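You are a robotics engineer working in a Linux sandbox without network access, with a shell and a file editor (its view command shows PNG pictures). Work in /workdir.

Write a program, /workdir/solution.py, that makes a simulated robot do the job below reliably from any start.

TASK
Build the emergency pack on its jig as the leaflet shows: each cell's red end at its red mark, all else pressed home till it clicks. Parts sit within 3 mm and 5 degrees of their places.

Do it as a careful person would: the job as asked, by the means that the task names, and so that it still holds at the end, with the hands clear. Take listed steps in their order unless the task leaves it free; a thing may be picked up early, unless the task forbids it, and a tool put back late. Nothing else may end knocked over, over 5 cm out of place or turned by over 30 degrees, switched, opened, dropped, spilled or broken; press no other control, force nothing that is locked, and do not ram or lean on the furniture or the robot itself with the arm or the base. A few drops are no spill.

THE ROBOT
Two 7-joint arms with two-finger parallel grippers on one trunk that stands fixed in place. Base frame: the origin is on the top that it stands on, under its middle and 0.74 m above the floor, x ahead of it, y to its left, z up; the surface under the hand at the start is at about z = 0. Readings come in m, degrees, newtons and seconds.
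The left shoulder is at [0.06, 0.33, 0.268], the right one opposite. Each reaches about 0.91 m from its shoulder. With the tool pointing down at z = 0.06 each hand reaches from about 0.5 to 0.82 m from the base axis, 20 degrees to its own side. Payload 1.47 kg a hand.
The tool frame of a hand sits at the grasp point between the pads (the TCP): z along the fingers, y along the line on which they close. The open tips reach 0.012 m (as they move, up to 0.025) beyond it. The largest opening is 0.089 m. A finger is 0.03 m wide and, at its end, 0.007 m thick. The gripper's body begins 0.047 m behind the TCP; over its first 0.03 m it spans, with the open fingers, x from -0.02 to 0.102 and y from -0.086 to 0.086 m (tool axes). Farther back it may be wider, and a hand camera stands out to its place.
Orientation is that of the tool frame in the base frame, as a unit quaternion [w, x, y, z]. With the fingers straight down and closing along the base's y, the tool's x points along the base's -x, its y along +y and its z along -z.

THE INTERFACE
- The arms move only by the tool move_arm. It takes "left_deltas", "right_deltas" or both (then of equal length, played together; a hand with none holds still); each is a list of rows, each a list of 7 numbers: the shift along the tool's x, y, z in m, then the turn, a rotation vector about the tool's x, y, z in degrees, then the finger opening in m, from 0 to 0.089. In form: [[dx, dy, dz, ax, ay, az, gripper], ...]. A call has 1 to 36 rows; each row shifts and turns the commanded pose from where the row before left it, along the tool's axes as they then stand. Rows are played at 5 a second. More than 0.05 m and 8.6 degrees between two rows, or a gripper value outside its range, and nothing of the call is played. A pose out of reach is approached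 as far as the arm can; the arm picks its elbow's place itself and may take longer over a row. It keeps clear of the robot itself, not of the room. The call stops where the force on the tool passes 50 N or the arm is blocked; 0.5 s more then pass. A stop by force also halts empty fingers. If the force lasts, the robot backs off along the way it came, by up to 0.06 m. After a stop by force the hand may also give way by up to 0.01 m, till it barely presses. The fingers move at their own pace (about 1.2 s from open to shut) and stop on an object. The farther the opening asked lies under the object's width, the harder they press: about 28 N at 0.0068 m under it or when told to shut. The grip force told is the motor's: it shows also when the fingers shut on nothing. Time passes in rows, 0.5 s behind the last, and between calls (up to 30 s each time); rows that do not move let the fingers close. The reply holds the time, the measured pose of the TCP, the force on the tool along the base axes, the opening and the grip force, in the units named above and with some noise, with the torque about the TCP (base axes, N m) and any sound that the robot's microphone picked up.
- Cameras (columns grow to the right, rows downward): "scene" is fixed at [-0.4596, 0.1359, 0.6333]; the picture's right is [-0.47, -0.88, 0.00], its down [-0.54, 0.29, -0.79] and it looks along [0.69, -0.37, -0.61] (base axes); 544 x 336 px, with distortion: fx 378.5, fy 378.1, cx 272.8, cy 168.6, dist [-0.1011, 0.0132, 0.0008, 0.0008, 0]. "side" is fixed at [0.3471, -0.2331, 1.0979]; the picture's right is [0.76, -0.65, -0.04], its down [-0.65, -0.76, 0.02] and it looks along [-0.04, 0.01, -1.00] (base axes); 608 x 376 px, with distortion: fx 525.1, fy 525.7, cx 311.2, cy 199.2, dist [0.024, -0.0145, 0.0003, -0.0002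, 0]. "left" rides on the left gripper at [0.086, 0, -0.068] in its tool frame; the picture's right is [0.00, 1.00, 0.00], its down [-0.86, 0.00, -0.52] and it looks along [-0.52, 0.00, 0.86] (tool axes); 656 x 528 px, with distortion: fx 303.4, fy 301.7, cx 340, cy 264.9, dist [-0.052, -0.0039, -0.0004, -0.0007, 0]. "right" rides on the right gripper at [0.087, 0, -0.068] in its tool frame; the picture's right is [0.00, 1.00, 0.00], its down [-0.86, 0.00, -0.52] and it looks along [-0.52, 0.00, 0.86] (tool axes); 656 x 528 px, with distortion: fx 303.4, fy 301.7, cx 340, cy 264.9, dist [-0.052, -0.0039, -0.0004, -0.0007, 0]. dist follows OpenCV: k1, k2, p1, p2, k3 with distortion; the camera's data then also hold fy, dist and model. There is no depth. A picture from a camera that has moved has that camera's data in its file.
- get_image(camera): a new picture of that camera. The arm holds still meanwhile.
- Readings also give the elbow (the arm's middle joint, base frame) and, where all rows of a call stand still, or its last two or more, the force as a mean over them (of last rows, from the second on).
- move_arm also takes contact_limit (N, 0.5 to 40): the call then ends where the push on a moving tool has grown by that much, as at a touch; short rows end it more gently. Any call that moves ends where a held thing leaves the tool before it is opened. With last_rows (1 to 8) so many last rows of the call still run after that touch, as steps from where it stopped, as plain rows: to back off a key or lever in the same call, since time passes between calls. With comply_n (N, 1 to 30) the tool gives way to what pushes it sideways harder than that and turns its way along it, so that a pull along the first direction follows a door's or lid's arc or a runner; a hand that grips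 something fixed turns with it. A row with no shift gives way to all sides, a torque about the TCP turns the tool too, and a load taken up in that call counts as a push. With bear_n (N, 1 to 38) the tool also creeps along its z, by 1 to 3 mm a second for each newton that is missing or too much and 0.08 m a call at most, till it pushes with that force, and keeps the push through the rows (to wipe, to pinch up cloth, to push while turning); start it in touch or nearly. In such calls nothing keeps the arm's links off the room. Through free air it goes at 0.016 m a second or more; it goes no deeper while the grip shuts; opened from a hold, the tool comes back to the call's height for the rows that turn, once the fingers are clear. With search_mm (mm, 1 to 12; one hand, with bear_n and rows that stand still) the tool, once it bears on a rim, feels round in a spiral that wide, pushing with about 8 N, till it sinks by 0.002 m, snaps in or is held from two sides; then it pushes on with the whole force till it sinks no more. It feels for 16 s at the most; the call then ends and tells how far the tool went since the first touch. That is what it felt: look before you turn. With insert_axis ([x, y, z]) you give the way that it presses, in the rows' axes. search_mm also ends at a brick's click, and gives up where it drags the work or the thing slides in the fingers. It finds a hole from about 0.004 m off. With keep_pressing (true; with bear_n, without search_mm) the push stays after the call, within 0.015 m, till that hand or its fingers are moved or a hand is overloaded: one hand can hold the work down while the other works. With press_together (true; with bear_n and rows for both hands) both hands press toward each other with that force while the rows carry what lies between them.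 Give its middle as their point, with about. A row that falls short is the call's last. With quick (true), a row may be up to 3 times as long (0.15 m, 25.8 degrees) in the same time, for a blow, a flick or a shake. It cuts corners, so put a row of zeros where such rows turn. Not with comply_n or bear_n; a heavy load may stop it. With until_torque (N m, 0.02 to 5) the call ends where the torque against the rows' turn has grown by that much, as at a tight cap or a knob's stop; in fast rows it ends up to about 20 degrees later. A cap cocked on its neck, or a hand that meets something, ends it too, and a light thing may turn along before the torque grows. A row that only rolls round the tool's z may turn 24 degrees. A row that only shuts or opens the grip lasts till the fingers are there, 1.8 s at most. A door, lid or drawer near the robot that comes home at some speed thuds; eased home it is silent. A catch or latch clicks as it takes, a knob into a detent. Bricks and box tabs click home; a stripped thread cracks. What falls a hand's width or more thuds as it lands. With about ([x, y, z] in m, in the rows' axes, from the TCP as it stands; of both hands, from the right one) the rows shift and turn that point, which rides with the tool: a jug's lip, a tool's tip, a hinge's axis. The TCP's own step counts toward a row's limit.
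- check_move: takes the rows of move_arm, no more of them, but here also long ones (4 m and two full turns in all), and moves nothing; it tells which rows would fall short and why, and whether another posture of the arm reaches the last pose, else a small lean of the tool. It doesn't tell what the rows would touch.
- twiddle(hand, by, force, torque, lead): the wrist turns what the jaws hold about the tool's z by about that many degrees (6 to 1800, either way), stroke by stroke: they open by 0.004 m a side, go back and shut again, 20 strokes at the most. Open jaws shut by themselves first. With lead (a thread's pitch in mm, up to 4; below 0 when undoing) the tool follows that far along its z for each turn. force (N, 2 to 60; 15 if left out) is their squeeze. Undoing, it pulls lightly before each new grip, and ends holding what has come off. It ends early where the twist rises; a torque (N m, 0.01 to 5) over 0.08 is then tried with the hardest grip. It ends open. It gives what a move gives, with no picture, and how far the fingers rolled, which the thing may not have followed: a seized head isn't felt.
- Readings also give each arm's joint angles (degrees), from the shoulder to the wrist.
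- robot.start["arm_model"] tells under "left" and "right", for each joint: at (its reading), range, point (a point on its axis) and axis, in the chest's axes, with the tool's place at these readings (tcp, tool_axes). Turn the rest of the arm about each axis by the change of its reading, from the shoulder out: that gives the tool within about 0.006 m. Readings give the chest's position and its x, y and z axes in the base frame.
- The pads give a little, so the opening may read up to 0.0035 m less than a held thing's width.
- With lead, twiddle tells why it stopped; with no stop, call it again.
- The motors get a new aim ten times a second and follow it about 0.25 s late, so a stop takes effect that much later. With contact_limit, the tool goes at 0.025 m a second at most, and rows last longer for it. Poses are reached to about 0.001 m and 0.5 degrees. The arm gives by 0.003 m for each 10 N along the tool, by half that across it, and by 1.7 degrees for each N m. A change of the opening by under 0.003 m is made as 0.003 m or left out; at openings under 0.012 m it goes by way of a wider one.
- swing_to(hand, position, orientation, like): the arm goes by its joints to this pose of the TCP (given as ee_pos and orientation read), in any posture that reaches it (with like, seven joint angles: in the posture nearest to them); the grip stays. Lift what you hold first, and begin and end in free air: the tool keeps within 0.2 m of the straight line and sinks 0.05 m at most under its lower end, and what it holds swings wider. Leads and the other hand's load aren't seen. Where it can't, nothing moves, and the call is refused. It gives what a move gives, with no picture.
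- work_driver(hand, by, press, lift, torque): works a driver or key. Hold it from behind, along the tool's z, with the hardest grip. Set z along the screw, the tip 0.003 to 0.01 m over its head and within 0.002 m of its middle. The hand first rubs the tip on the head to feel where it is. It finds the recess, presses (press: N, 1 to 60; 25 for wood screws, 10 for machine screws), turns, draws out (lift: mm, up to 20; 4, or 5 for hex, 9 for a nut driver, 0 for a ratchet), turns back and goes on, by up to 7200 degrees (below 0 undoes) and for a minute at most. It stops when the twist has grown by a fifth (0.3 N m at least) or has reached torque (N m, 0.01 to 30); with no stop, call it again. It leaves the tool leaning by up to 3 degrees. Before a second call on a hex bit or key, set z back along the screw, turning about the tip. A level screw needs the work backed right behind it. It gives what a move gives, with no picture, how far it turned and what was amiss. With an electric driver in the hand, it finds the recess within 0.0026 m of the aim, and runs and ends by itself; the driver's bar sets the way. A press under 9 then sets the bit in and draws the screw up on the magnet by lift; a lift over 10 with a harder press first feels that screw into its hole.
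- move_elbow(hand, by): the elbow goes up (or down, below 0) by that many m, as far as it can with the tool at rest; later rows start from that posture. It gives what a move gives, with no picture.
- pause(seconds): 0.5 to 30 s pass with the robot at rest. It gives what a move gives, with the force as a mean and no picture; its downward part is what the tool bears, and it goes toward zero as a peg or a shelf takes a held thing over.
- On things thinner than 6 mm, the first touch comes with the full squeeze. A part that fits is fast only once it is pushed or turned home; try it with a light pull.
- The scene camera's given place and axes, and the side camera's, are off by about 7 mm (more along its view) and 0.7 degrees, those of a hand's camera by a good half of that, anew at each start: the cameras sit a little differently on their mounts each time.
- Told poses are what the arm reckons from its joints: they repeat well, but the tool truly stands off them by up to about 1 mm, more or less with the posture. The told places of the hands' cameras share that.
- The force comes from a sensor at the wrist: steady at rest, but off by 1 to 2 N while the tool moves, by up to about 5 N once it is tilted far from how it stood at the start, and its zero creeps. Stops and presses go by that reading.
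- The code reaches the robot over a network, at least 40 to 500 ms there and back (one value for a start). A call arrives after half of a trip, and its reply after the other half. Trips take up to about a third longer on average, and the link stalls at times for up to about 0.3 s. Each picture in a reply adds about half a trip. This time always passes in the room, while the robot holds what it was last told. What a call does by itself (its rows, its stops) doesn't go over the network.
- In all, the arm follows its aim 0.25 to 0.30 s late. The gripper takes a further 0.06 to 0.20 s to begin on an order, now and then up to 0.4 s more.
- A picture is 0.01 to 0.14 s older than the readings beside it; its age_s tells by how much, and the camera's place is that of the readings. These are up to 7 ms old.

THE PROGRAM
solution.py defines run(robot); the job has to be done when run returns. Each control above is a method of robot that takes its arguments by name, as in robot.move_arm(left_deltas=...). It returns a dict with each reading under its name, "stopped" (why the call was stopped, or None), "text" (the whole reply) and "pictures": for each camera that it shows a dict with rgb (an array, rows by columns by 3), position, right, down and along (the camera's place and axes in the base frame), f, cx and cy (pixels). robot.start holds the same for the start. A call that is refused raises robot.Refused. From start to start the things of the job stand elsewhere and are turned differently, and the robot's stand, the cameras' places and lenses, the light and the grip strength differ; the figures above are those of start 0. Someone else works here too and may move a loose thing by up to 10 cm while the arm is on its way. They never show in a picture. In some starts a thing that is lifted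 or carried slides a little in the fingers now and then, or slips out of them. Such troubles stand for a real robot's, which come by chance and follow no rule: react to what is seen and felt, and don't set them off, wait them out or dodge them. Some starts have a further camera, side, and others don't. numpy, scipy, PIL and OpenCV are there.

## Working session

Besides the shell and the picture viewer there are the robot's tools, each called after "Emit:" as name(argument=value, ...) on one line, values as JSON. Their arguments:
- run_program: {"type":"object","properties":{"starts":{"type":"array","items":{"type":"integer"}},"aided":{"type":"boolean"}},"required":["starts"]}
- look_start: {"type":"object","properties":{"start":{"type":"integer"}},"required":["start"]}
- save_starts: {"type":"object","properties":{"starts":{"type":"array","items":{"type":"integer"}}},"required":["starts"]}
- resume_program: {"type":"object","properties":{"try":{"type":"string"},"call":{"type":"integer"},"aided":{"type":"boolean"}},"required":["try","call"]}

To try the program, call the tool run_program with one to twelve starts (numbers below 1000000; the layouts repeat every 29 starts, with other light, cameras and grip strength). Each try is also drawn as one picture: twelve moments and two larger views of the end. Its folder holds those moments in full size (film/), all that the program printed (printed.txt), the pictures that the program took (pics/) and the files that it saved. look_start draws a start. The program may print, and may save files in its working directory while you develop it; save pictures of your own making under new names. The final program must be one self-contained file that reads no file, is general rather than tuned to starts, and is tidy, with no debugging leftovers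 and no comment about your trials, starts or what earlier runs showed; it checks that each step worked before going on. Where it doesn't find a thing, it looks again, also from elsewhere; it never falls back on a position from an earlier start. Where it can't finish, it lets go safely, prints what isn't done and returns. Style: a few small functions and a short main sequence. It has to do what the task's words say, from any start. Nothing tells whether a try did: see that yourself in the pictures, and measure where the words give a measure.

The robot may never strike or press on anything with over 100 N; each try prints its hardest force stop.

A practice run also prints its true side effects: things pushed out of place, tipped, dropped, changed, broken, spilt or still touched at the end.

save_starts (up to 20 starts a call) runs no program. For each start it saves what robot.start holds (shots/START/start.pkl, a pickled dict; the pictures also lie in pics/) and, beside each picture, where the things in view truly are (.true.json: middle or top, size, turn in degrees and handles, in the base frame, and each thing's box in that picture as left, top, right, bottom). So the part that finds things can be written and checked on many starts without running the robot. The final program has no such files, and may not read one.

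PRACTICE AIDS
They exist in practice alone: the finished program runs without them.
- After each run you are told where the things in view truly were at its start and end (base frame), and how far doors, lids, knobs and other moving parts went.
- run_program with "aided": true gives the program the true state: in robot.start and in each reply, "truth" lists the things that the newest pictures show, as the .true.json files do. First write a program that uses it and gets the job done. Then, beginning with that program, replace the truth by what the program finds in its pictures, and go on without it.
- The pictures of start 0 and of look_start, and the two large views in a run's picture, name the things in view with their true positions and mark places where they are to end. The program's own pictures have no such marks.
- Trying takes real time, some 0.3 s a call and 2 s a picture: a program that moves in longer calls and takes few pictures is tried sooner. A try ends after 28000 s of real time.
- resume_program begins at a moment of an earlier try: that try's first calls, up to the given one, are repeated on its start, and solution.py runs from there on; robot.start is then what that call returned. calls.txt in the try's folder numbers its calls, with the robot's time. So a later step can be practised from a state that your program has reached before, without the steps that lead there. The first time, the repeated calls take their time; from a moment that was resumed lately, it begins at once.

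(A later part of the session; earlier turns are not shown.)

View /workdir/view/a.png

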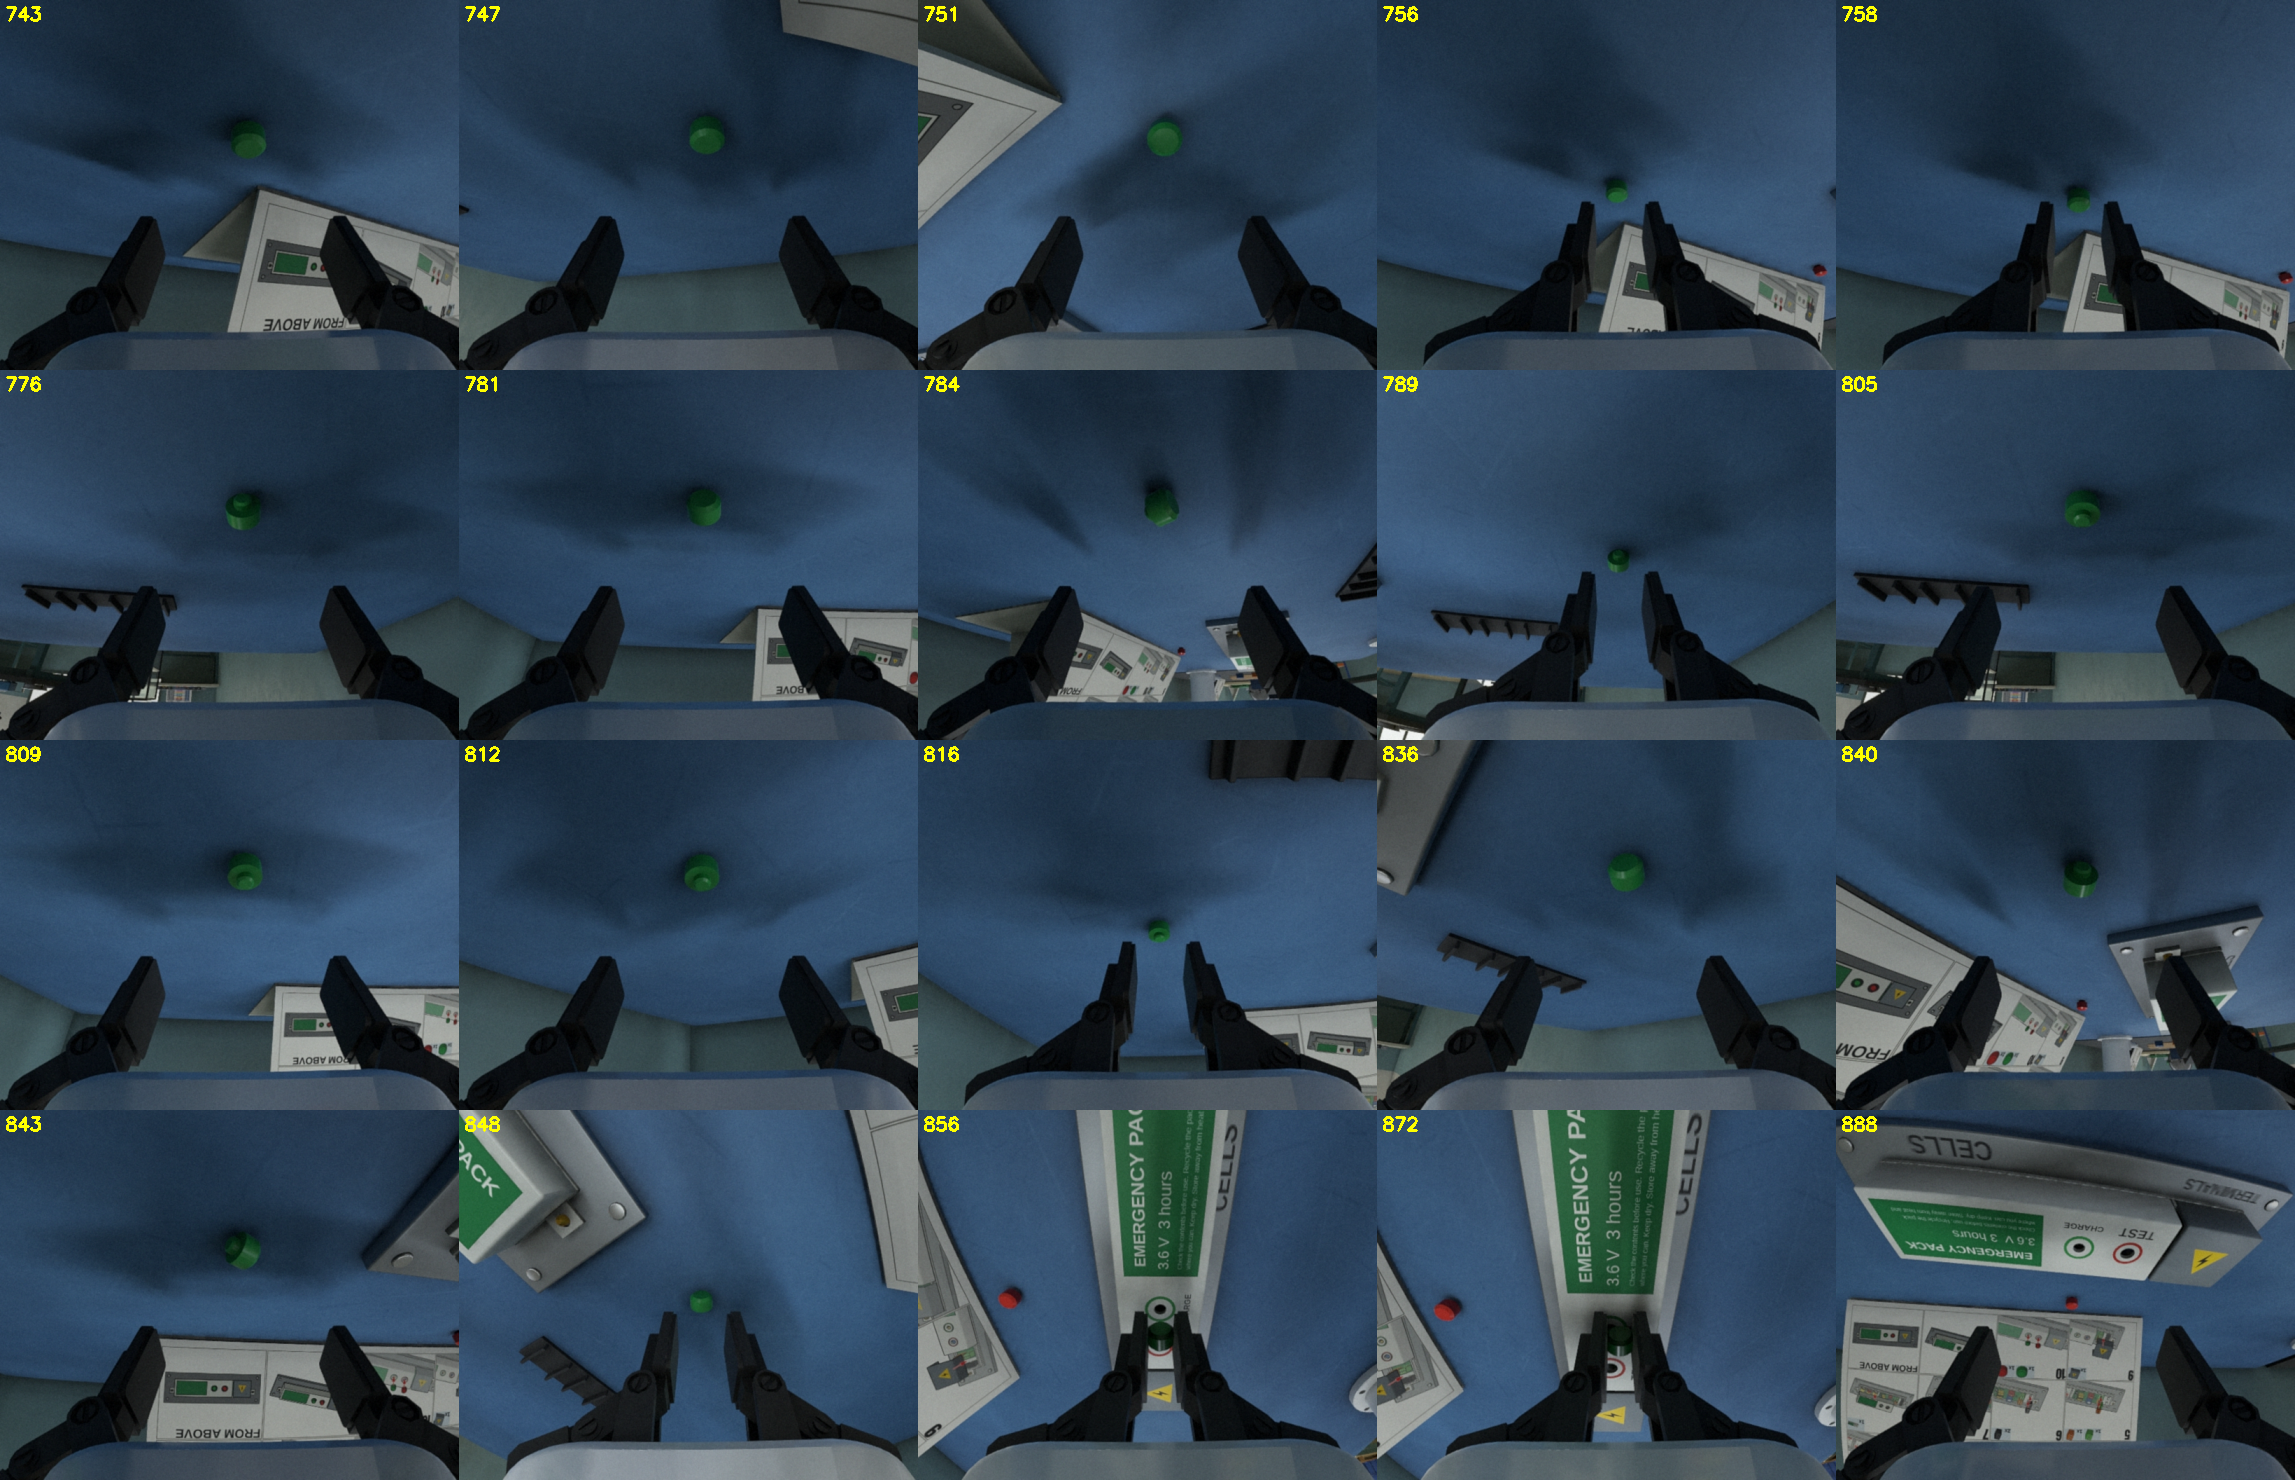

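```bash
cd /workdir && cat src/g_work.py
```

```text
# ---------------------------------------------------------------- taking and putting

def hover(arm, tool, height):
    """Swings to this height over a tool pose."""
    q, cost = arm.costs([tool], arm.opening, [], height, -1)
    if cost[0] == np.inf or arm.room(q, [TOP], arm.opening)[0] < .01:
        raise Trouble(f'the {arm.name} arm cannot reach the place')
    arm.swing(q[0])


def approach(bench, thing, plan):
    """Brings the open fingers just over a thing, checking in a picture that it is still there."""
    arm, thing.pose = plan.arm, plan.pose
    arm.prepare_grip(plan.width + SLACK)
    hover(arm, thing.pose @ plan.grasp, LIFT)
    thing.sure = False
    for _ in range(3):
        before, picture = thing.pose, arm.picture()
        pose, support = settle(thing, [picture], (10, 5, 3, 2), (3, 3, 0, 0, 0, 8 * (len(thing.kind.twins) < 12)))
        log('over', thing.kind.name, np.multiply(gap(before, pose), (1e3, 1)), support, presence(picture, thing, pose))  #dev
        if (support - .15 if thing.kind.small else presence(picture, thing, pose)) < .25 * .75 ** bench.failures:
            raise Trouble(f'the {thing.kind.name} is no longer where it was seen')
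        thing.pose = pose
        arm.line(bench.over(pose @ plan.grasp, LIFT - .012))
        if gap(before, pose)[0] < 2.5 * MM:
            break
    log_truth(bench, thing)  #dev


def take(bench, thing, plan):
    """Takes a thing as planned and lifts it."""
    arm = plan.arm
    approach(bench, thing, plan)
    arm.line(thing.pose @ plan.grasp, .004, contact_limit=6)
    if gap(arm.pose, thing.pose @ plan.grasp)[0] > 2.5 * MM:
        raise Trouble(f'the fingers met something on the way to the {thing.kind.name}')
    arm.grip(0)
    if not (.006 if plan.purpose in ('move', 'turn') else plan.width - 4.5 * MM) < arm.width < 1.14 * plan.width:
        arm.grip(plan.width + SLACK)
        raise Trouble(f'the fingers did not close on the {thing.kind.name}')
    arm.load, arm.held, arm.holding = thing, inverse(arm.pose) @ thing.pose, (arm.width, arm.squeeze)
    bench.loose.remove(thing)
    bench.bare |= bench.footprint(thing)
    arm.rise(LIFT)


def release(arm, tool, slack=.01):
    """Lets go of the held thing. The hand springs aside then, so it returns to the tool pose before it rises."""
    thing, arm.load = arm.load, None
    thing.pose = arm.pose @ arm.held
    arm.grip(min(arm.width + slack, OPEN))
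    arm.aim = arm.pose
    if abs((inverse(tool) @ arm.pose)[1, 3]) > slack / 8:
        arm.line(raised(tool, MM))
    arm.rise(LIFT)
    return thing


def put(bench, arm, goal):
    """Sets the held thing down on the bench."""
    tool = goal @ inverse(arm.held)
    hover(arm, tool, LIFT)
    if not arm.line(raised(tool, 3 * MM), .004, contact_limit=6)['stopped']:
        arm.line(raised(tool, -2 * MM), .0007, contact_limit=4)
    thing = release(arm, arm.pose)
    thing.sure = not thing.stray
    bench.loose.append(thing)


def clear_hands(bench):
    """Brings the hands up into free air, and puts what they hold back where it was taken."""
    for arm in bench.arms:
        if arm.pose[2, 3] < .09:
            arm.rise(.1 - arm.pose[2, 3], contact_limit=15)
        if arm.load:
            put(bench, arm, arm.load.pose)


# ---------------------------------------------------------------- seating

PLAY = 2.2 * MM  # a part that is this close above its seat has entered it


def measure_hold(arm, picture):
    """How the held thing sits in the fingers; it may have slid along them or, more rarely, turned between them."""
    tool, around = inverse(arm.mount @ arm.correction), shift(z=tip_reach(arm.width) - .006)

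    def fit(slide, sigma, reaches, doubt):
        def held(x):
            return around @ nudge(x) @ shift(z=slide * MM) @ inverse(around) @ arm.held

        x, support = adjust([(picture, arm.load)], lambda x: [tool @ held(x)], sigma, reaches)
        return support - doubt - .15 * min(abs(x[0]), 1.2), held(x)

    fits = [fit(slide, (.5, .5, .6, 0, 0, .5), (6, 3, 2), .012 * abs(slide) + .08 * (slide < 0))
            for slide in np.arange(-7.5, 11 if arm.load.kind.small else 18, 2.5)]
    merit, pose = max(*fits, fit(0, (4, .5, 4, .3, 6, .5), (24, 12, 6, 3, 2), .22), key=lambda fit: fit[0])
    log('hold', (inverse(around) @ pose @ inverse(arm.held) @ around)[:3, 3] * 1e3, rotation_vector(pose @ inverse(arm.held)), merit)  #dev
    if merit < .05 or not arm.load.kind.small and presence(picture, arm.load, arm.pose @ pose) < .12:
        raise Trouble(f'the {arm.load.kind.name} is not in the fingers as it should be')
    return pose


def measure_seat(bench, pictures, step):
    """Where a step's seat is, going by the edges of the jig in the pictures."""
    jig, support = settle(bench.jig, pictures, (6, 3, 2), (.7, .7, .6, .15, .15, .3))
    log('parent', np.r_[(inverse(bench.jig.pose) @ jig)[:3, 3] * 1e3, rotation_vector(inverse(bench.jig.pose) @ jig), [0] * 6], support)  #dev
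    return jig @ inverse(bench.jig.pose) @ bench.seat(step) if support > .4 else bench.seat(step)


def line_up(bench, arm, step):
    """Brings the held part just over its seat; returns the pose of the tool with the part home."""
    tool, pictures = bench.seat(step) @ inverse(arm.held), []
    top = max(thing.corners[:, 2].max() for thing in (bench.jig, *bench.seated))
    height = top + .018 - bench.seat(step)[2, 3]
    hover(arm, tool, height)
    for _ in range(3):
        pictures.append(arm.picture())
        before, arm.held = tool, measure_hold(arm, pictures[-1])
        tool = measure_seat(bench, pictures, step) @ inverse(arm.held)
        arm.line(raised(tool, height))
        if np.less(gap(before, tool), (2.5 * MM, 2)).all():
            break
    arm.line(raised(tool, step.kind.entry + 3 * MM), .004, contact_limit=5)
    log('aim', (inverse(tool) @ arm.pose)[:3, 3] * 1e3, rotation_vector(inverse(tool) @ arm.pose))  #dev
    return tool


def press(arm, tool, forces):
    """Presses harder and harder until there is a click, or the tool is past where the part would be home."""
    for force in forces:
        if not arm.bench.clicked and arm.above(tool) > -2 * MM:
            arm.bear(force)
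            log('press', force, (inverse(tool) @ arm.pose)[:3, 3] * 1e3, rotation_vector(inverse(tool) @ arm.pose))  #dev


def enter(arm, tool, kind):
    """Goes down with the held part and, if it lands on a rim, feels for its seat; False if something is in the way."""
    firm = kind.clicks and not kind.let_go
    rim = kind.inside if not firm else -PLAY if kind.socket else PLAY
    arm.line(raised(tool, kind.let_go or -2 * MM), .001, contact_limit=3)
    touch = arm.pose
    log('touch', (inverse(tool) @ arm.pose)[:3, 3] * 1e3)  #dev
    if arm.above(tool) > kind.entry + 4.5 * MM:
        return False
    if arm.above(tool) > rim:
        press(arm, tool, (10, 17) if firm else (9,))
    if not arm.bench.clicked and arm.above(touch) > -1.5 * MM and arm.above(tool) > rim:
        arm.bear(2)
        arm.stay(4, bear_n=12 if firm else 9, search_mm=4, insert_axis=(-arm.pose[2, :3]).tolist())
        log('search', (inverse(tool) @ arm.pose)[:3, 3] * 1e3, rotation_vector(inverse(tool) @ arm.pose))  #dev
        aside = (arm.pose - tool)[:2, 3]
        arm.line(shift(*aside * max(0, 1 - MM / np.linalg.norm(aside)), arm.above(tool)) @ tool)
    return True


def push_home(arm, tool, kind):
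    """Presses the held part in and eases off, or holds it where it is to be let go; returns the tool's pose there."""
    if kind.let_go and not arm.bench.clicked:
        while arm.above(tool) < kind.let_go - .7 * MM and arm.aim[2, 3] < tool[2, 3] + .012:
            arm.rise(kind.let_go - arm.above(tool))
        return arm.pose
    press(arm, tool, (17, 24, 30, 36) if kind.clicks else ())
    arm.bear(18)
    log('home', (inverse(tool) @ arm.pose)[:3, 3] * 1e3, rotation_vector(inverse(tool) @ arm.pose))  #dev
    home = arm.pose
    arm.bear(2)
    return home


def height_left(arm, tool):
    """How far the held part still is above its seat; it may have slid up between the fingers."""
    if arm.bench.clicked:
        return 0.
    if arm.load.kind.let_go:
        return arm.above(tool)
    seat = tool @ arm.held
    arm.held = measure_hold(arm, arm.picture())
    log('engaged', (arm.pose @ arm.held - seat)[:3, 3] * 1e3)  #dev
    return (arm.pose @ arm.held - seat)[2, 3]


def press_on_top(bench, thing):
    """Presses a part home with the shut fingertips; returns the arm, and whether the top is felt at its height."""
    kind, ways = thing.kind, np.array(list(itertools.product((0, 180), (0, -8, 8, -16, 16))))
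    tools = [thing.pose @ pinch(kind.hold, kind.facing + side, pitch, kind.shape.high[2], 0) for side, pitch in ways]

    def extra(arm):
        return abs(ways[:, 1]) / 5 + [gap(arm.pose, tool)[1] / 180 for tool in tools] + arm.parked

    for plan in sorted(best_grasps('press', bench, thing, tools, 0, extra), key=lambda plan: plan.cost):
        arm, top = plan.arm, thing.pose @ plan.grasp
        arm.prepare_grip(0)
        hover(arm, top, LIFT - .01)
        arm.line(raised(top, kind.entry + 3 * MM), .004, contact_limit=5)
        arm.line(raised(top, -4 * MM), .001, contact_limit=3)
        log('top touch', (inverse(top) @ arm.pose)[:3, 3] * 1e3)  #dev
        if arm.above(top) < kind.entry + 3 * MM:
            arm.bear(11)
            press(arm, top, (20, 26, 32, 38) if kind.clicks else ())
            arm.bear(20)
        height = arm.above(top)
        log('top height', height * 1e3)  #dev
        arm.bear(2)
        arm.rise(LIFT)
        arm.prepare_grip(kind.width + SLACK)
        return arm, -3 * MM < height < 1.7 * MM
    raise Trouble(f'no hand can press on the {kind.name}')


def sits_well(bench, picture, thing, parent):
    """Whether a picture shows a part down in its place."""
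    views = [(picture, each) for each in {bench.jig: 0, parent: 0, thing: 0}]
    around = shift(*thing.middle)

    def pose(each, x):
        return around @ nudge(x) @ nudge(x[6:] * (each is thing)) @ inverse(around) @ each.pose

    x, _ = adjust(views, lambda x: [inverse(picture.camera) @ pose(each, x) for _, each in views],
                  (.7, .7, .6, .15, .15, .3, .4, .4, 3, 2, 2, 1), (10, 5, 3, 2))
    log('sits', x[:6], x[6:], presence(picture, thing, pose(thing, x)))  #dev
    level = x[8] < (4 if bench.clicked else 2.5) and np.linalg.norm(x[9:]) < 5
    return level and presence(picture, thing, pose(thing, x)) > .25


def is_home(bench, thing, parent, arm):
    """Whether a part gives two signs out of three: its click, its look from above, its height to the touch."""
    if arm and (bench.clicked or not thing.kind.clicks) and sits_well(bench, arm.picture(), thing, parent):
        return True
    arm, felt = press_on_top(bench, thing)
    signs = [felt, bench.clicked or not thing.kind.clicks]
    return all(signs) or any(signs) and sits_well(bench, arm.picture(), thing, parent)


def confirm(bench, step, arm=None):
    """Counts the part in a step's seat as fitted if it is home, and as astray if it is not."""
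    thing = Thing(step.kind, bench.seat(step))
    bench.seated.append(thing)
    with contextlib.suppress(Trouble):
        if is_home(bench, thing, bench.parent(step), arm):
            return
    thing.stray = True
    bench.loose.append(bench.seated.pop())
    raise Trouble(f'the {step.kind.name} is not home')


def seat_part(bench, arm, step):
    """Puts the held part into its seat, presses it home and checks it."""
    bench.clicked = False
    for _ in range(3):
        tool = line_up(bench, arm, step)
        if enter(arm, tool, step.kind):
            home = push_home(arm, tool, step.kind)
            height = height_left(arm, tool)
            if height < step.kind.inside:
                release(arm, home, .003 if max(height, 0) < step.kind.let_go / 2 else .01)
                return confirm(bench, step, arm if height < 1.2 * MM else None)
        arm.rise(.015)
    raise Trouble(f'the {step.kind.name} did not go into its seat')


def fell_in(thing, seat):
    """Whether a part lies so far in its seat that it only needs pressing."""
    corners = thing.kind.shape.corners
    offsets = [abs(moved(thing.pose @ twin, corners) - moved(seat, corners)).max(0) for twin in thing.kind.twins]
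    return np.less(offsets, (3 * MM, 3 * MM, thing.kind.inside)).all(1).any()


# ---------------------------------------------------------------- the job

def fit_part(bench, step):
    """Finds the part for a step and seats it, standing it up or moving it first where that is needed."""
    bench.failures, bench.clicked, seat = 0, False, bench.seat(step)
    for _ in range(16):
        try:
            clear_hands(bench)
            thing = bench.find(step)
            if fell_in(thing, seat):
                bench.loose.remove(thing)
                return confirm(bench, step)
            plan = choose_plan(bench, thing, seat)
            log_plan(bench, thing, plan)  #dev
            take(bench, thing, plan)
            if plan.purpose == 'seat':
                return seat_part(bench, plan.arm, step)
            put(bench, plan.arm, plan.goal)
            thing.stray = plan.purpose == 'turn'
        except Trouble as trouble:
            print(f'Trying again: {trouble}.')
            bench.failures += 1
            log_failure(bench, trouble)  #dev
    raise Trouble(f'the {step.kind.name} could not be fitted')


def prepare(bench):
    bench.find_jig()
    bench.make_room()
    bench.calibrate()
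    bench.survey()


def withdraw(bench):
    """Leaves the hands empty and clear of the work."""
    with contextlib.suppress(Failure, bench.robot.Refused):
        clear_hands(bench)
    for arm in bench.arms:
        with contextlib.suppress(Failure, bench.robot.Refused):
            if arm.load:
                arm.rise(-arm.pose[2, 3], step=.004, contact_limit=5)
                release(arm, arm.pose)
            if arm.rest is not None:
                arm.park()


def run(robot):
    bench = Bench(robot)
    try:
        prepare(bench)
        for step in STEPS[len(bench.seated):]:
            log_state(bench)  #dev
            fit_part(bench, step)
        print('The pack is built.')
    except (Failure, robot.Refused) as failure:
        print(f'Stopped: {failure}. Not fitted:', ', '.join(step.kind.name for step in STEPS[len(bench.seated):]))
    withdraw(bench)
```

```bash
cd /workdir && cat src/b1_shape.py src/b2_see.py
```

```text
# ---------------------------------------------------------------- shapes

COLOURS = {'bench': (66, 97, 130), 'white': (205, 207, 203), 'grey': (118, 124, 126), 'black': (42, 43, 44),
           'red': (180, 58, 55), 'orange': (204, 118, 50), 'yellow': (200, 178, 62), 'green': (54, 139, 75),
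           'lime': (105, 181, 88), 'olive': (55, 97, 64), 'blue': (40, 80, 170), 'wall': (78, 108, 106),
           'metal': (125, 135, 145), 'hidden': (1, 1, 1)}
CODE = {name: code for code, name in enumerate(COLOURS)}


def box(colour, x, y, z, bevel=0.):
    """A box between these limits, its edges bevelled."""
    corners = np.array(list(itertools.product(x, y, z)), float)
    inward = -bevel * np.sign(corners - corners.mean(0))
    return colour, np.concatenate([corners + inward * (1 - axis) for axis in np.eye(3)])


def drum(colour, x, y, *profile):
    """A round piece about an upright axis, from its (radius, height) pairs."""
    angles = np.arange(24) * np.pi / 12
    return colour, np.array([(x + r * np.cos(a), y + r * np.sin(a), z) for r, z in profile for a in angles])


def patch(colour, x, y, z):
    return box(colour, x, y, (z, z + .05))


def spot(colour, x, y, radius, z):
    return drum(colour, x, y, (radius, z), (radius, z + .05))


def about(middle, size):
    return middle - size / 2, middle + size / 2


def crosses(eye, rays, low, high):
    """Which rays pass through the box between two corners."""
    with np.errstate(divide='ignore', invalid='ignore'):
        a, b = (low - eye) / rays, (high - eye) / rays
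    return np.maximum(np.minimum(a, b).max(-1), 0) < np.maximum(a, b).min(-1)


class Shape:
    """A thing made of coloured convex pieces."""

    def __init__(self, *pieces):
        self.hulls = [ConvexHull(vertices * MM) for _, vertices in pieces]
        self.planes = [np.unique(hull.equations.round(7), axis=0) for hull in self.hulls]
        self.colours = np.array([CODE[colour] for colour, _ in pieces])
        self.corners = np.concatenate([hull.points for hull in self.hulls])
        self.low, self.high = self.corners.min(0), self.corners.max(0)
        self.middle, self.size = (self.low + self.high) / 2, self.high - self.low

    def hit(self, pose, rays):
        """The depth and the piece that rays from the origin meet first; the shape is at pose."""
        eye, rays = inverse(pose)[:3, 3], rays @ pose[:3, :3]
        depth, piece = np.full(len(rays), np.inf), np.full(len(rays), -1)
        near = np.flatnonzero(crosses(eye, rays, self.low, self.high))
        with np.errstate(divide='ignore', invalid='ignore'):
            for index, planes in enumerate(self.planes if len(near) else []):
                slope = planes[:, :3] @ rays[near].T
                t = -(planes[:, :3] @ eye + planes[:, 3])[:, None] / slope
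                enter, leave = np.where(slope < 0, t, 0).max(0), np.where(slope >= 0, t, np.inf).min(0)
                first = (enter < leave) & (enter > 0) & (enter < depth[near])
                depth[near[first]], piece[near[first]] = enter[first], index
        return depth, piece

    def edges(self):
        """Samples along all edges: their piece, place and direction, and the two faces that meet there."""
        samples = []
        for owner, hull in enumerate(self.hulls):
            for a, (corners, neighbours) in enumerate(zip(hull.simplices, hull.neighbors)):
                for k, b in enumerate(neighbours):
                    if a < b and hull.equations[a, :3] @ hull.equations[b, :3] < .9999:
                        p, q = hull.points[np.delete(corners, k)]
                        length = np.linalg.norm(q - p)
                        count = int(min(length / MM + .6, 14 + length / MM / 4))
                        samples += [(owner, *(p + (q - p) * (n + .5) / count), *(q - p) / length,
                                     *hull.equations[[a, b]].ravel()) for n in range(count)]
        samples = np.array(samples)
        return samples[:, 0].astype(int), samples[:, 1:4], samples[:, 4:7], samples[:, 7:].reshape(-1, 2, 4)

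    def skin(self):
        """Samples of the surface: their place, their outward direction times their area, and their colour."""
        scatter = self.middle + self.size * np.random.default_rng(0).uniform(-.48, .48, (1500, 3))
        samples = []
        for way in np.r_[np.eye(3), -np.eye(3)]:
            eye = self.middle + 20 * way
            depth, piece = self.hit(shift(*-eye), scatter - eye)
            for colour in np.unique(self.colours[piece[piece >= 0]]):
                found = np.flatnonzero((piece >= 0) & (self.colours[piece] == colour))
                area = len(found) / len(found[:20]) / abs(way @ self.size)
                samples += [(*(eye + depth[i] * (scatter[i] - eye)), *way * area, colour) for i in found[:20]]
        samples = np.array(samples)
        return samples[:, :3], samples[:, 3:6], samples[:, 6].astype(int)

    def frame(self, margin=0., count=5):
        """Points along the edges of the box around the shape."""
        grid = np.array(list(itertools.product(np.linspace(-1, 1, count), repeat=3)))
        return self.middle + grid[(abs(grid) == 1).sum(1) > 1] * (self.size / 2 + margin)


# ---------------------------------------------------------------- pictures

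PALETTE = np.array(list(COLOURS.values()), np.float32)
FAMILY = np.array([CODE[{'white': 'grey', 'lime': 'green', 'olive': 'green'}.get(name, name)] for name in COLOURS])


def chroma(rgb):
    return (rgb + .3) / (rgb.sum(-1, keepdims=True) + .9)


def balance(rgb):
    """A picture smoothed a little, with the blue of the bench brought to its known shade."""
    hue, saturation, value = cv2.split(cv2.cvtColor(rgb, cv2.COLOR_RGB2HSV))
    mat = rgb[(hue > 97) & (hue < 116) & (saturation > 80) & (value > 35)]
    gain = PALETTE[CODE['bench']] / np.median(mat, 0) if len(mat) > 2000 else 1
    return cv2.GaussianBlur((rgb * gain).astype(np.float32), (0, 0), .6)


def classify(rgb):
    """The code of the nearest known colour for each pixel."""
    codes = np.uint8([CODE[name] for name in COLOURS if name not in ('white', 'black', 'blue', 'metal', 'hidden')])
    shares, known, light = chroma(rgb), chroma(PALETTE[codes]), rgb.mean(2)
    classes = codes[(shares @ known.T - (known ** 2).sum(1) / 2).argmax(2)]
    classes[(classes == CODE['bench']) & (shares[..., 2] - shares[..., 1] > .16)] = CODE['blue']
    dull = (classes == CODE['grey']) | (classes == CODE['wall'])
    classes[(light < 18) | dull & (light < 78)] = CODE['black']
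    return classes


class Picture:
    """A picture with its camera. scene lists the known things in view; those in riders move with the camera."""

    def __init__(self, data):
        self.rgb, self.camera, self.scene, self.riders = balance(data['rgb']), shift(*data['position']), [], {}
        self.camera[:3, :3] = Rotation.from_matrix([data['right'], data['down'], data['along']]).as_matrix().T
        self.focal = np.array([data['f'], data.get('fy', data['f'])])
        self.centre = np.array([data['cx'], data['cy']])
        self.lens = np.array(data.get('dist', [0] * 5), float)
        self.classes = classify(self.rgb)

    @property
    def eye(self):
        return self.camera[:3, 3]

    def pixels(self, local):
        """Where points given in the camera's frame show."""
        x, y = np.moveaxis(local[..., :2] / np.maximum(local[..., 2:], 1e-3), -1, 0)
        k1, k2, p1, p2, k3 = self.lens
        r2 = np.minimum(x * x + y * y, 3)
        k = 1 + r2 * (k1 + r2 * (k2 + r2 * k3))
        bent = [x * k + 2 * p1 * x * y + p2 * (r2 + 2 * x * x), y * k + p1 * (r2 + 2 * y * y) + 2 * p2 * x * y]
        return np.stack(bent, -1) * self.focal + self.centre

    def project(self, points):
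        return self.pixels(moved(inverse(self.camera), points))

    def rays(self, pixels):
        """The directions of pixels in the camera's frame."""
        flat = (np.reshape(pixels, (-1, 1, 2)) - self.centre) / self.focal
        flat = cv2.undistortPointsIter(flat, np.eye(3), self.lens, None, None, (cv2.TERM_CRITERIA_COUNT, 12, 0))
        return np.c_[flat[:, 0], np.ones(len(flat))]

    def ground(self, pixels, height):
        """The points at this height that show at the pixels."""
        rays = self.rays(pixels) @ self.camera[:3, :3].T
        return self.eye + rays * ((height - self.eye[2]) / np.minimum(rays[:, 2:], -1e-3))

    def inside(self, pixels, border=4):
        return ((pixels > border) & (pixels < np.subtract(self.rgb.shape[1::-1], border + 1))).all(-1)

    def colour_at(self, pixels):
        inside = self.inside(pixels, 0)
        x, y = np.moveaxis(np.where(inside[..., None], pixels + .5, 0).astype(int), -1, 0)
        return np.where(inside, self.classes[y, x], CODE['hidden'])

    def hide(self, covered, spared=()):
        """Marks as hidden the pixels for whose rays (base frame) the function holds, but for some colours."""
        height, width = self.classes.shape
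        grid = np.stack(np.meshgrid(np.arange(1.5, width, 4), np.arange(1.5, height, 4)), -1)
        rays = self.rays(grid) @ self.camera[:3, :3].T
        mask = covered(rays / np.linalg.norm(rays, axis=1)[:, None]).reshape(grid.shape[:2]).astype(np.uint8)
        mask = cv2.resize(mask, (width, height), interpolation=cv2.INTER_NEAREST) > np.isin(self.classes, spared)
        self.classes[mask] = CODE['hidden']

    def blobs(self, family):
        """The patches of a family of colours: their middles, and their areas as if they were on the bench."""
        mask = cv2.morphologyEx((FAMILY[self.classes] == family).astype(np.uint8), cv2.MORPH_OPEN, np.ones((2, 2)))
        _, _, stats, middles = cv2.connectedComponentsWithStats(mask)
        for area, middle in zip(stats[1:, 4], middles[1:] - .5):
            if area > 12:
                sight = moved(inverse(self.camera), self.ground(middle, .01)[0])
                if np.linalg.norm(sight) < 1.6:
                    yield middle, area * sight[2] ** 3 / np.linalg.norm(sight) / self.focal.prod()

    def cast(self, pixels, thing, local):
        """For each pixel the depth, the colour and the piece of the thing (or -1) that the models show there."""
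        rays = self.rays(pixels)
        depth, piece = thing.kind.shape.hit(local, rays)
        colour = np.where(piece < 0, CODE['bench'], thing.kind.shape.colours[piece])
        for other, pose in ({other: inverse(self.camera) @ other.pose for other in self.scene} | self.riders).items():
            if other is not thing:
                d, p = other.kind.shape.hit(pose, rays)
                nearer = d < depth - MM * (piece >= 0)
                depth[nearer], colour[nearer], piece[nearer] = d[nearer], other.kind.shape.colours[p[nearer]], -1
        return depth, colour, piece

    def backdrop(self):
        """For each pixel the depth of the known things, and how well they explain its colour."""
        height, width = self.classes.shape
        grid = np.stack(np.meshgrid(np.arange(.5, width, 2), np.arange(.5, height, 2)), -1)
        depth, colour, _ = self.cast(grid, self.scene[0], inverse(self.camera) @ self.scene[0].pose)
        depth = np.minimum(depth, moved(inverse(self.camera), self.ground(grid, 0))[:, 2])
        depth, colour = (v.reshape(grid.shape[:2]).repeat(2, 0).repeat(2, 1)[:height, :width] for v in (depth, colour))
        explained = np.max([LIKENESS[np.roll(colour, by, (0, 1)), self.classes]
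                            for by in itertools.product((-2, 0, 2), repeat=2)], 0)
        return np.dstack([depth, explained]).astype(np.float32)


def blend(pictures):
    """A picture of what several from one hand camera have in common: the fingers."""
    common = copy.copy(pictures[0])
    common.rgb, common.scene, common.riders = np.median([picture.rgb for picture in pictures], 0), [], {}
    return common


def sample(image, pixels):
    pixels = pixels.astype(np.float32)
    return cv2.remap(image, pixels[..., 0], pixels[..., 1], cv2.INTER_LINEAR, borderMode=cv2.BORDER_REPLICATE)


def outline(picture, thing, local):
    """The points of a thing that show as borders between colours, their normals and the colours on both sides."""
    owner, points, along, faces = thing.kind.shape.edges
    sides, placed = faces @ inverse(local)[:, 3], moved(local, points)
    index = np.flatnonzero(sides[:, 0] * sides[:, 1] < 0)
    index = index[picture.inside(picture.pixels(placed[index])) & (placed[index, 2] > .02)]
    if not len(index):
        return np.zeros((0, 3)), np.zeros((0, 2)), np.zeros((2, 0, 3))
    pixels = picture.pixels(placed[index])
    tangent = picture.pixels(placed[index] + along[index] @ local[:3, :3].T * MM) - pixels
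    normal = tangent[:, ::-1] * (1, -1) / (np.linalg.norm(tangent, axis=1)[:, None] + 1e-9)
    found = picture.cast(np.r_[pixels - 1.5 * normal, pixels + 1.5 * normal], thing, local)
    depth, colour, piece = (np.reshape(v, (2, -1)) for v in found)
    own = piece == owner[index]
    keep = (own[0] != own[1]) & (colour[0] != colour[1]) & (colour != CODE['hidden']).all(0)
    keep &= np.where(own[0], depth[1], depth[0]) > placed[index, 2] - 2 * MM
    return points[index[keep]], normal[keep], PALETTE[colour[:, keep]]


def find_edges(picture, pixels, normals, colours, reach):
    """How far along its normal each expected border lies in the picture, and how clear it is."""
    if not len(pixels):
        return np.zeros(0), np.zeros(0)
    steps = np.arange(-reach - 2, reach + 2.1, .5)
    lines = pixels[:, None] + steps[:, None] * normals[:, None]
    across = normals[:, None, ::-1] * (1, -1)
    profile = sum(sample(picture.rgb, lines + side * across) for side in (-1, 0, 1)) / 3
    slope = np.linalg.norm(profile[:, 2:] - profile[:, :-2], axis=2)[:, 2:-2]
    hue, light = (chroma(colours[1]) - chroma(colours[0]))[:, None], (colours[1] - colours[0]).mean(1)[:, None]
    size = np.linalg.norm(hue, axis=2)
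    by_hue = ((chroma(profile[:, 6:]) - chroma(profile[:, :-6])) * hue).sum(2) / (.4 * size ** 2 + 1e-9)
    by_light = (abs(light) < 100) | ((profile[:, 6:] - profile[:, :-6]).sum(2) * light > 0)
    fitting = np.clip(np.where(size > .04, by_hue, by_light), 0, 1)[:, 1:-1]
    middle, each = slope[:, 1:-1], np.arange(len(pixels))
    score = ((middle >= slope[:, :-2]) & (middle > slope[:, 2:])) * fitting ** 2 * np.sqrt(middle)
    best = np.argmax(score * (1 - .3 * (steps[4:-4] / reach) ** 2), 1)
    before, top, after = (slope[each, best + k] for k in range(3))
    offset = steps[4 + best] + .25 * np.clip((before - after) / np.minimum(before - 2 * top + after, -1e-6), -1, 1)
    return offset, np.clip(score[each, best] - 1.5, 0, 2) / 2


def robust_step(J, error, clear, prior, x, reach):
    """The least-squares change of the parameters x, trusting large errors less and less."""
    dx = np.zeros(len(x))
    for width in np.geomspace(reach, max(.5, reach / 5), 6):
        weighted = J.T * clear / (1 + ((error + J @ dx) / width) ** 2) ** 2
        dx = -np.linalg.solve(weighted @ J + np.diag(prior), weighted @ error + prior * x)
    return dx


def adjust(views, place, sigma, reaches):
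    """Fits parameters to the edges in pictures.

    views lists (picture, thing); place(x) gives the pose of each thing in its camera's frame; sigma says how far
    each parameter may be from 0. Returns the parameters and the share of the edges that agree with them.
    """
    x, free, support = np.zeros(len(sigma)), np.flatnonzero(sigma), 0.
    for reach in reaches:
        seen, clear = [], []
        for (picture, thing), local in zip(views, place(x)):
            points, normals, colours = outline(picture, thing, local)
            pixels = picture.pixels(moved(local, points))
            offset, weight = find_edges(picture, pixels, normals, colours, reach)
            seen.append((picture, points, normals, (pixels * normals).sum(1) + offset))
            clear.append(weight)
        clear = np.concatenate(clear)
        if len(clear) < 10:
            return x, 0.

        def misfit(x):
            return np.concatenate([(picture.pixels(moved(local, points)) * normals).sum(1) - found
                                   for (picture, points, normals, found), local in zip(seen, place(x))])

        error = misfit(x)
        J = np.stack([(misfit(x + .01 * np.eye(len(x))[k]) - error) / .01 for k in free], 1)
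        dx = robust_step(J, error, clear, 1 / np.array(sigma, float)[free] ** 2, x[free], reach)
        x[free] += dx
        support = np.mean((clear > .1) / (1 + (error + J @ dx) ** 4))
    return x, support


def settle(thing, pictures, reaches=(5, 3, 2), sigma=(3, 3, 0, 0, 0, 8)):
    """The pose of a thing on the bench that fits the pictures best, and how well it does."""
    around = shift(*thing.middle)

    def pose(x):
        return around @ nudge(x) @ inverse(around) @ thing.pose

    x, support = adjust([(picture, thing) for picture in pictures],
                        lambda x: [inverse(picture.camera) @ pose(x) for picture in pictures], sigma, reaches)
    return pose(x), support


def presence(picture, thing, pose):
    """The share of a thing's edges that a picture shows at a pose: the lesser of those across and along it."""
    points, normals, colours = outline(picture, thing, inverse(picture.camera) @ pose)
    pixels, *shifted = (picture.project(moved(pose, points + way)) for way in (0, (MM, 0, 0), (0, MM, 0)))
    offset, clear = find_edges(picture, pixels, normals, colours, 3)
    sway = abs(((shifted - pixels) * normals).sum(2))
    return min(sway @ ((clear > .1) & (abs(offset) < 1.5)) / (sway.sum(1) + 1e-9))
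```

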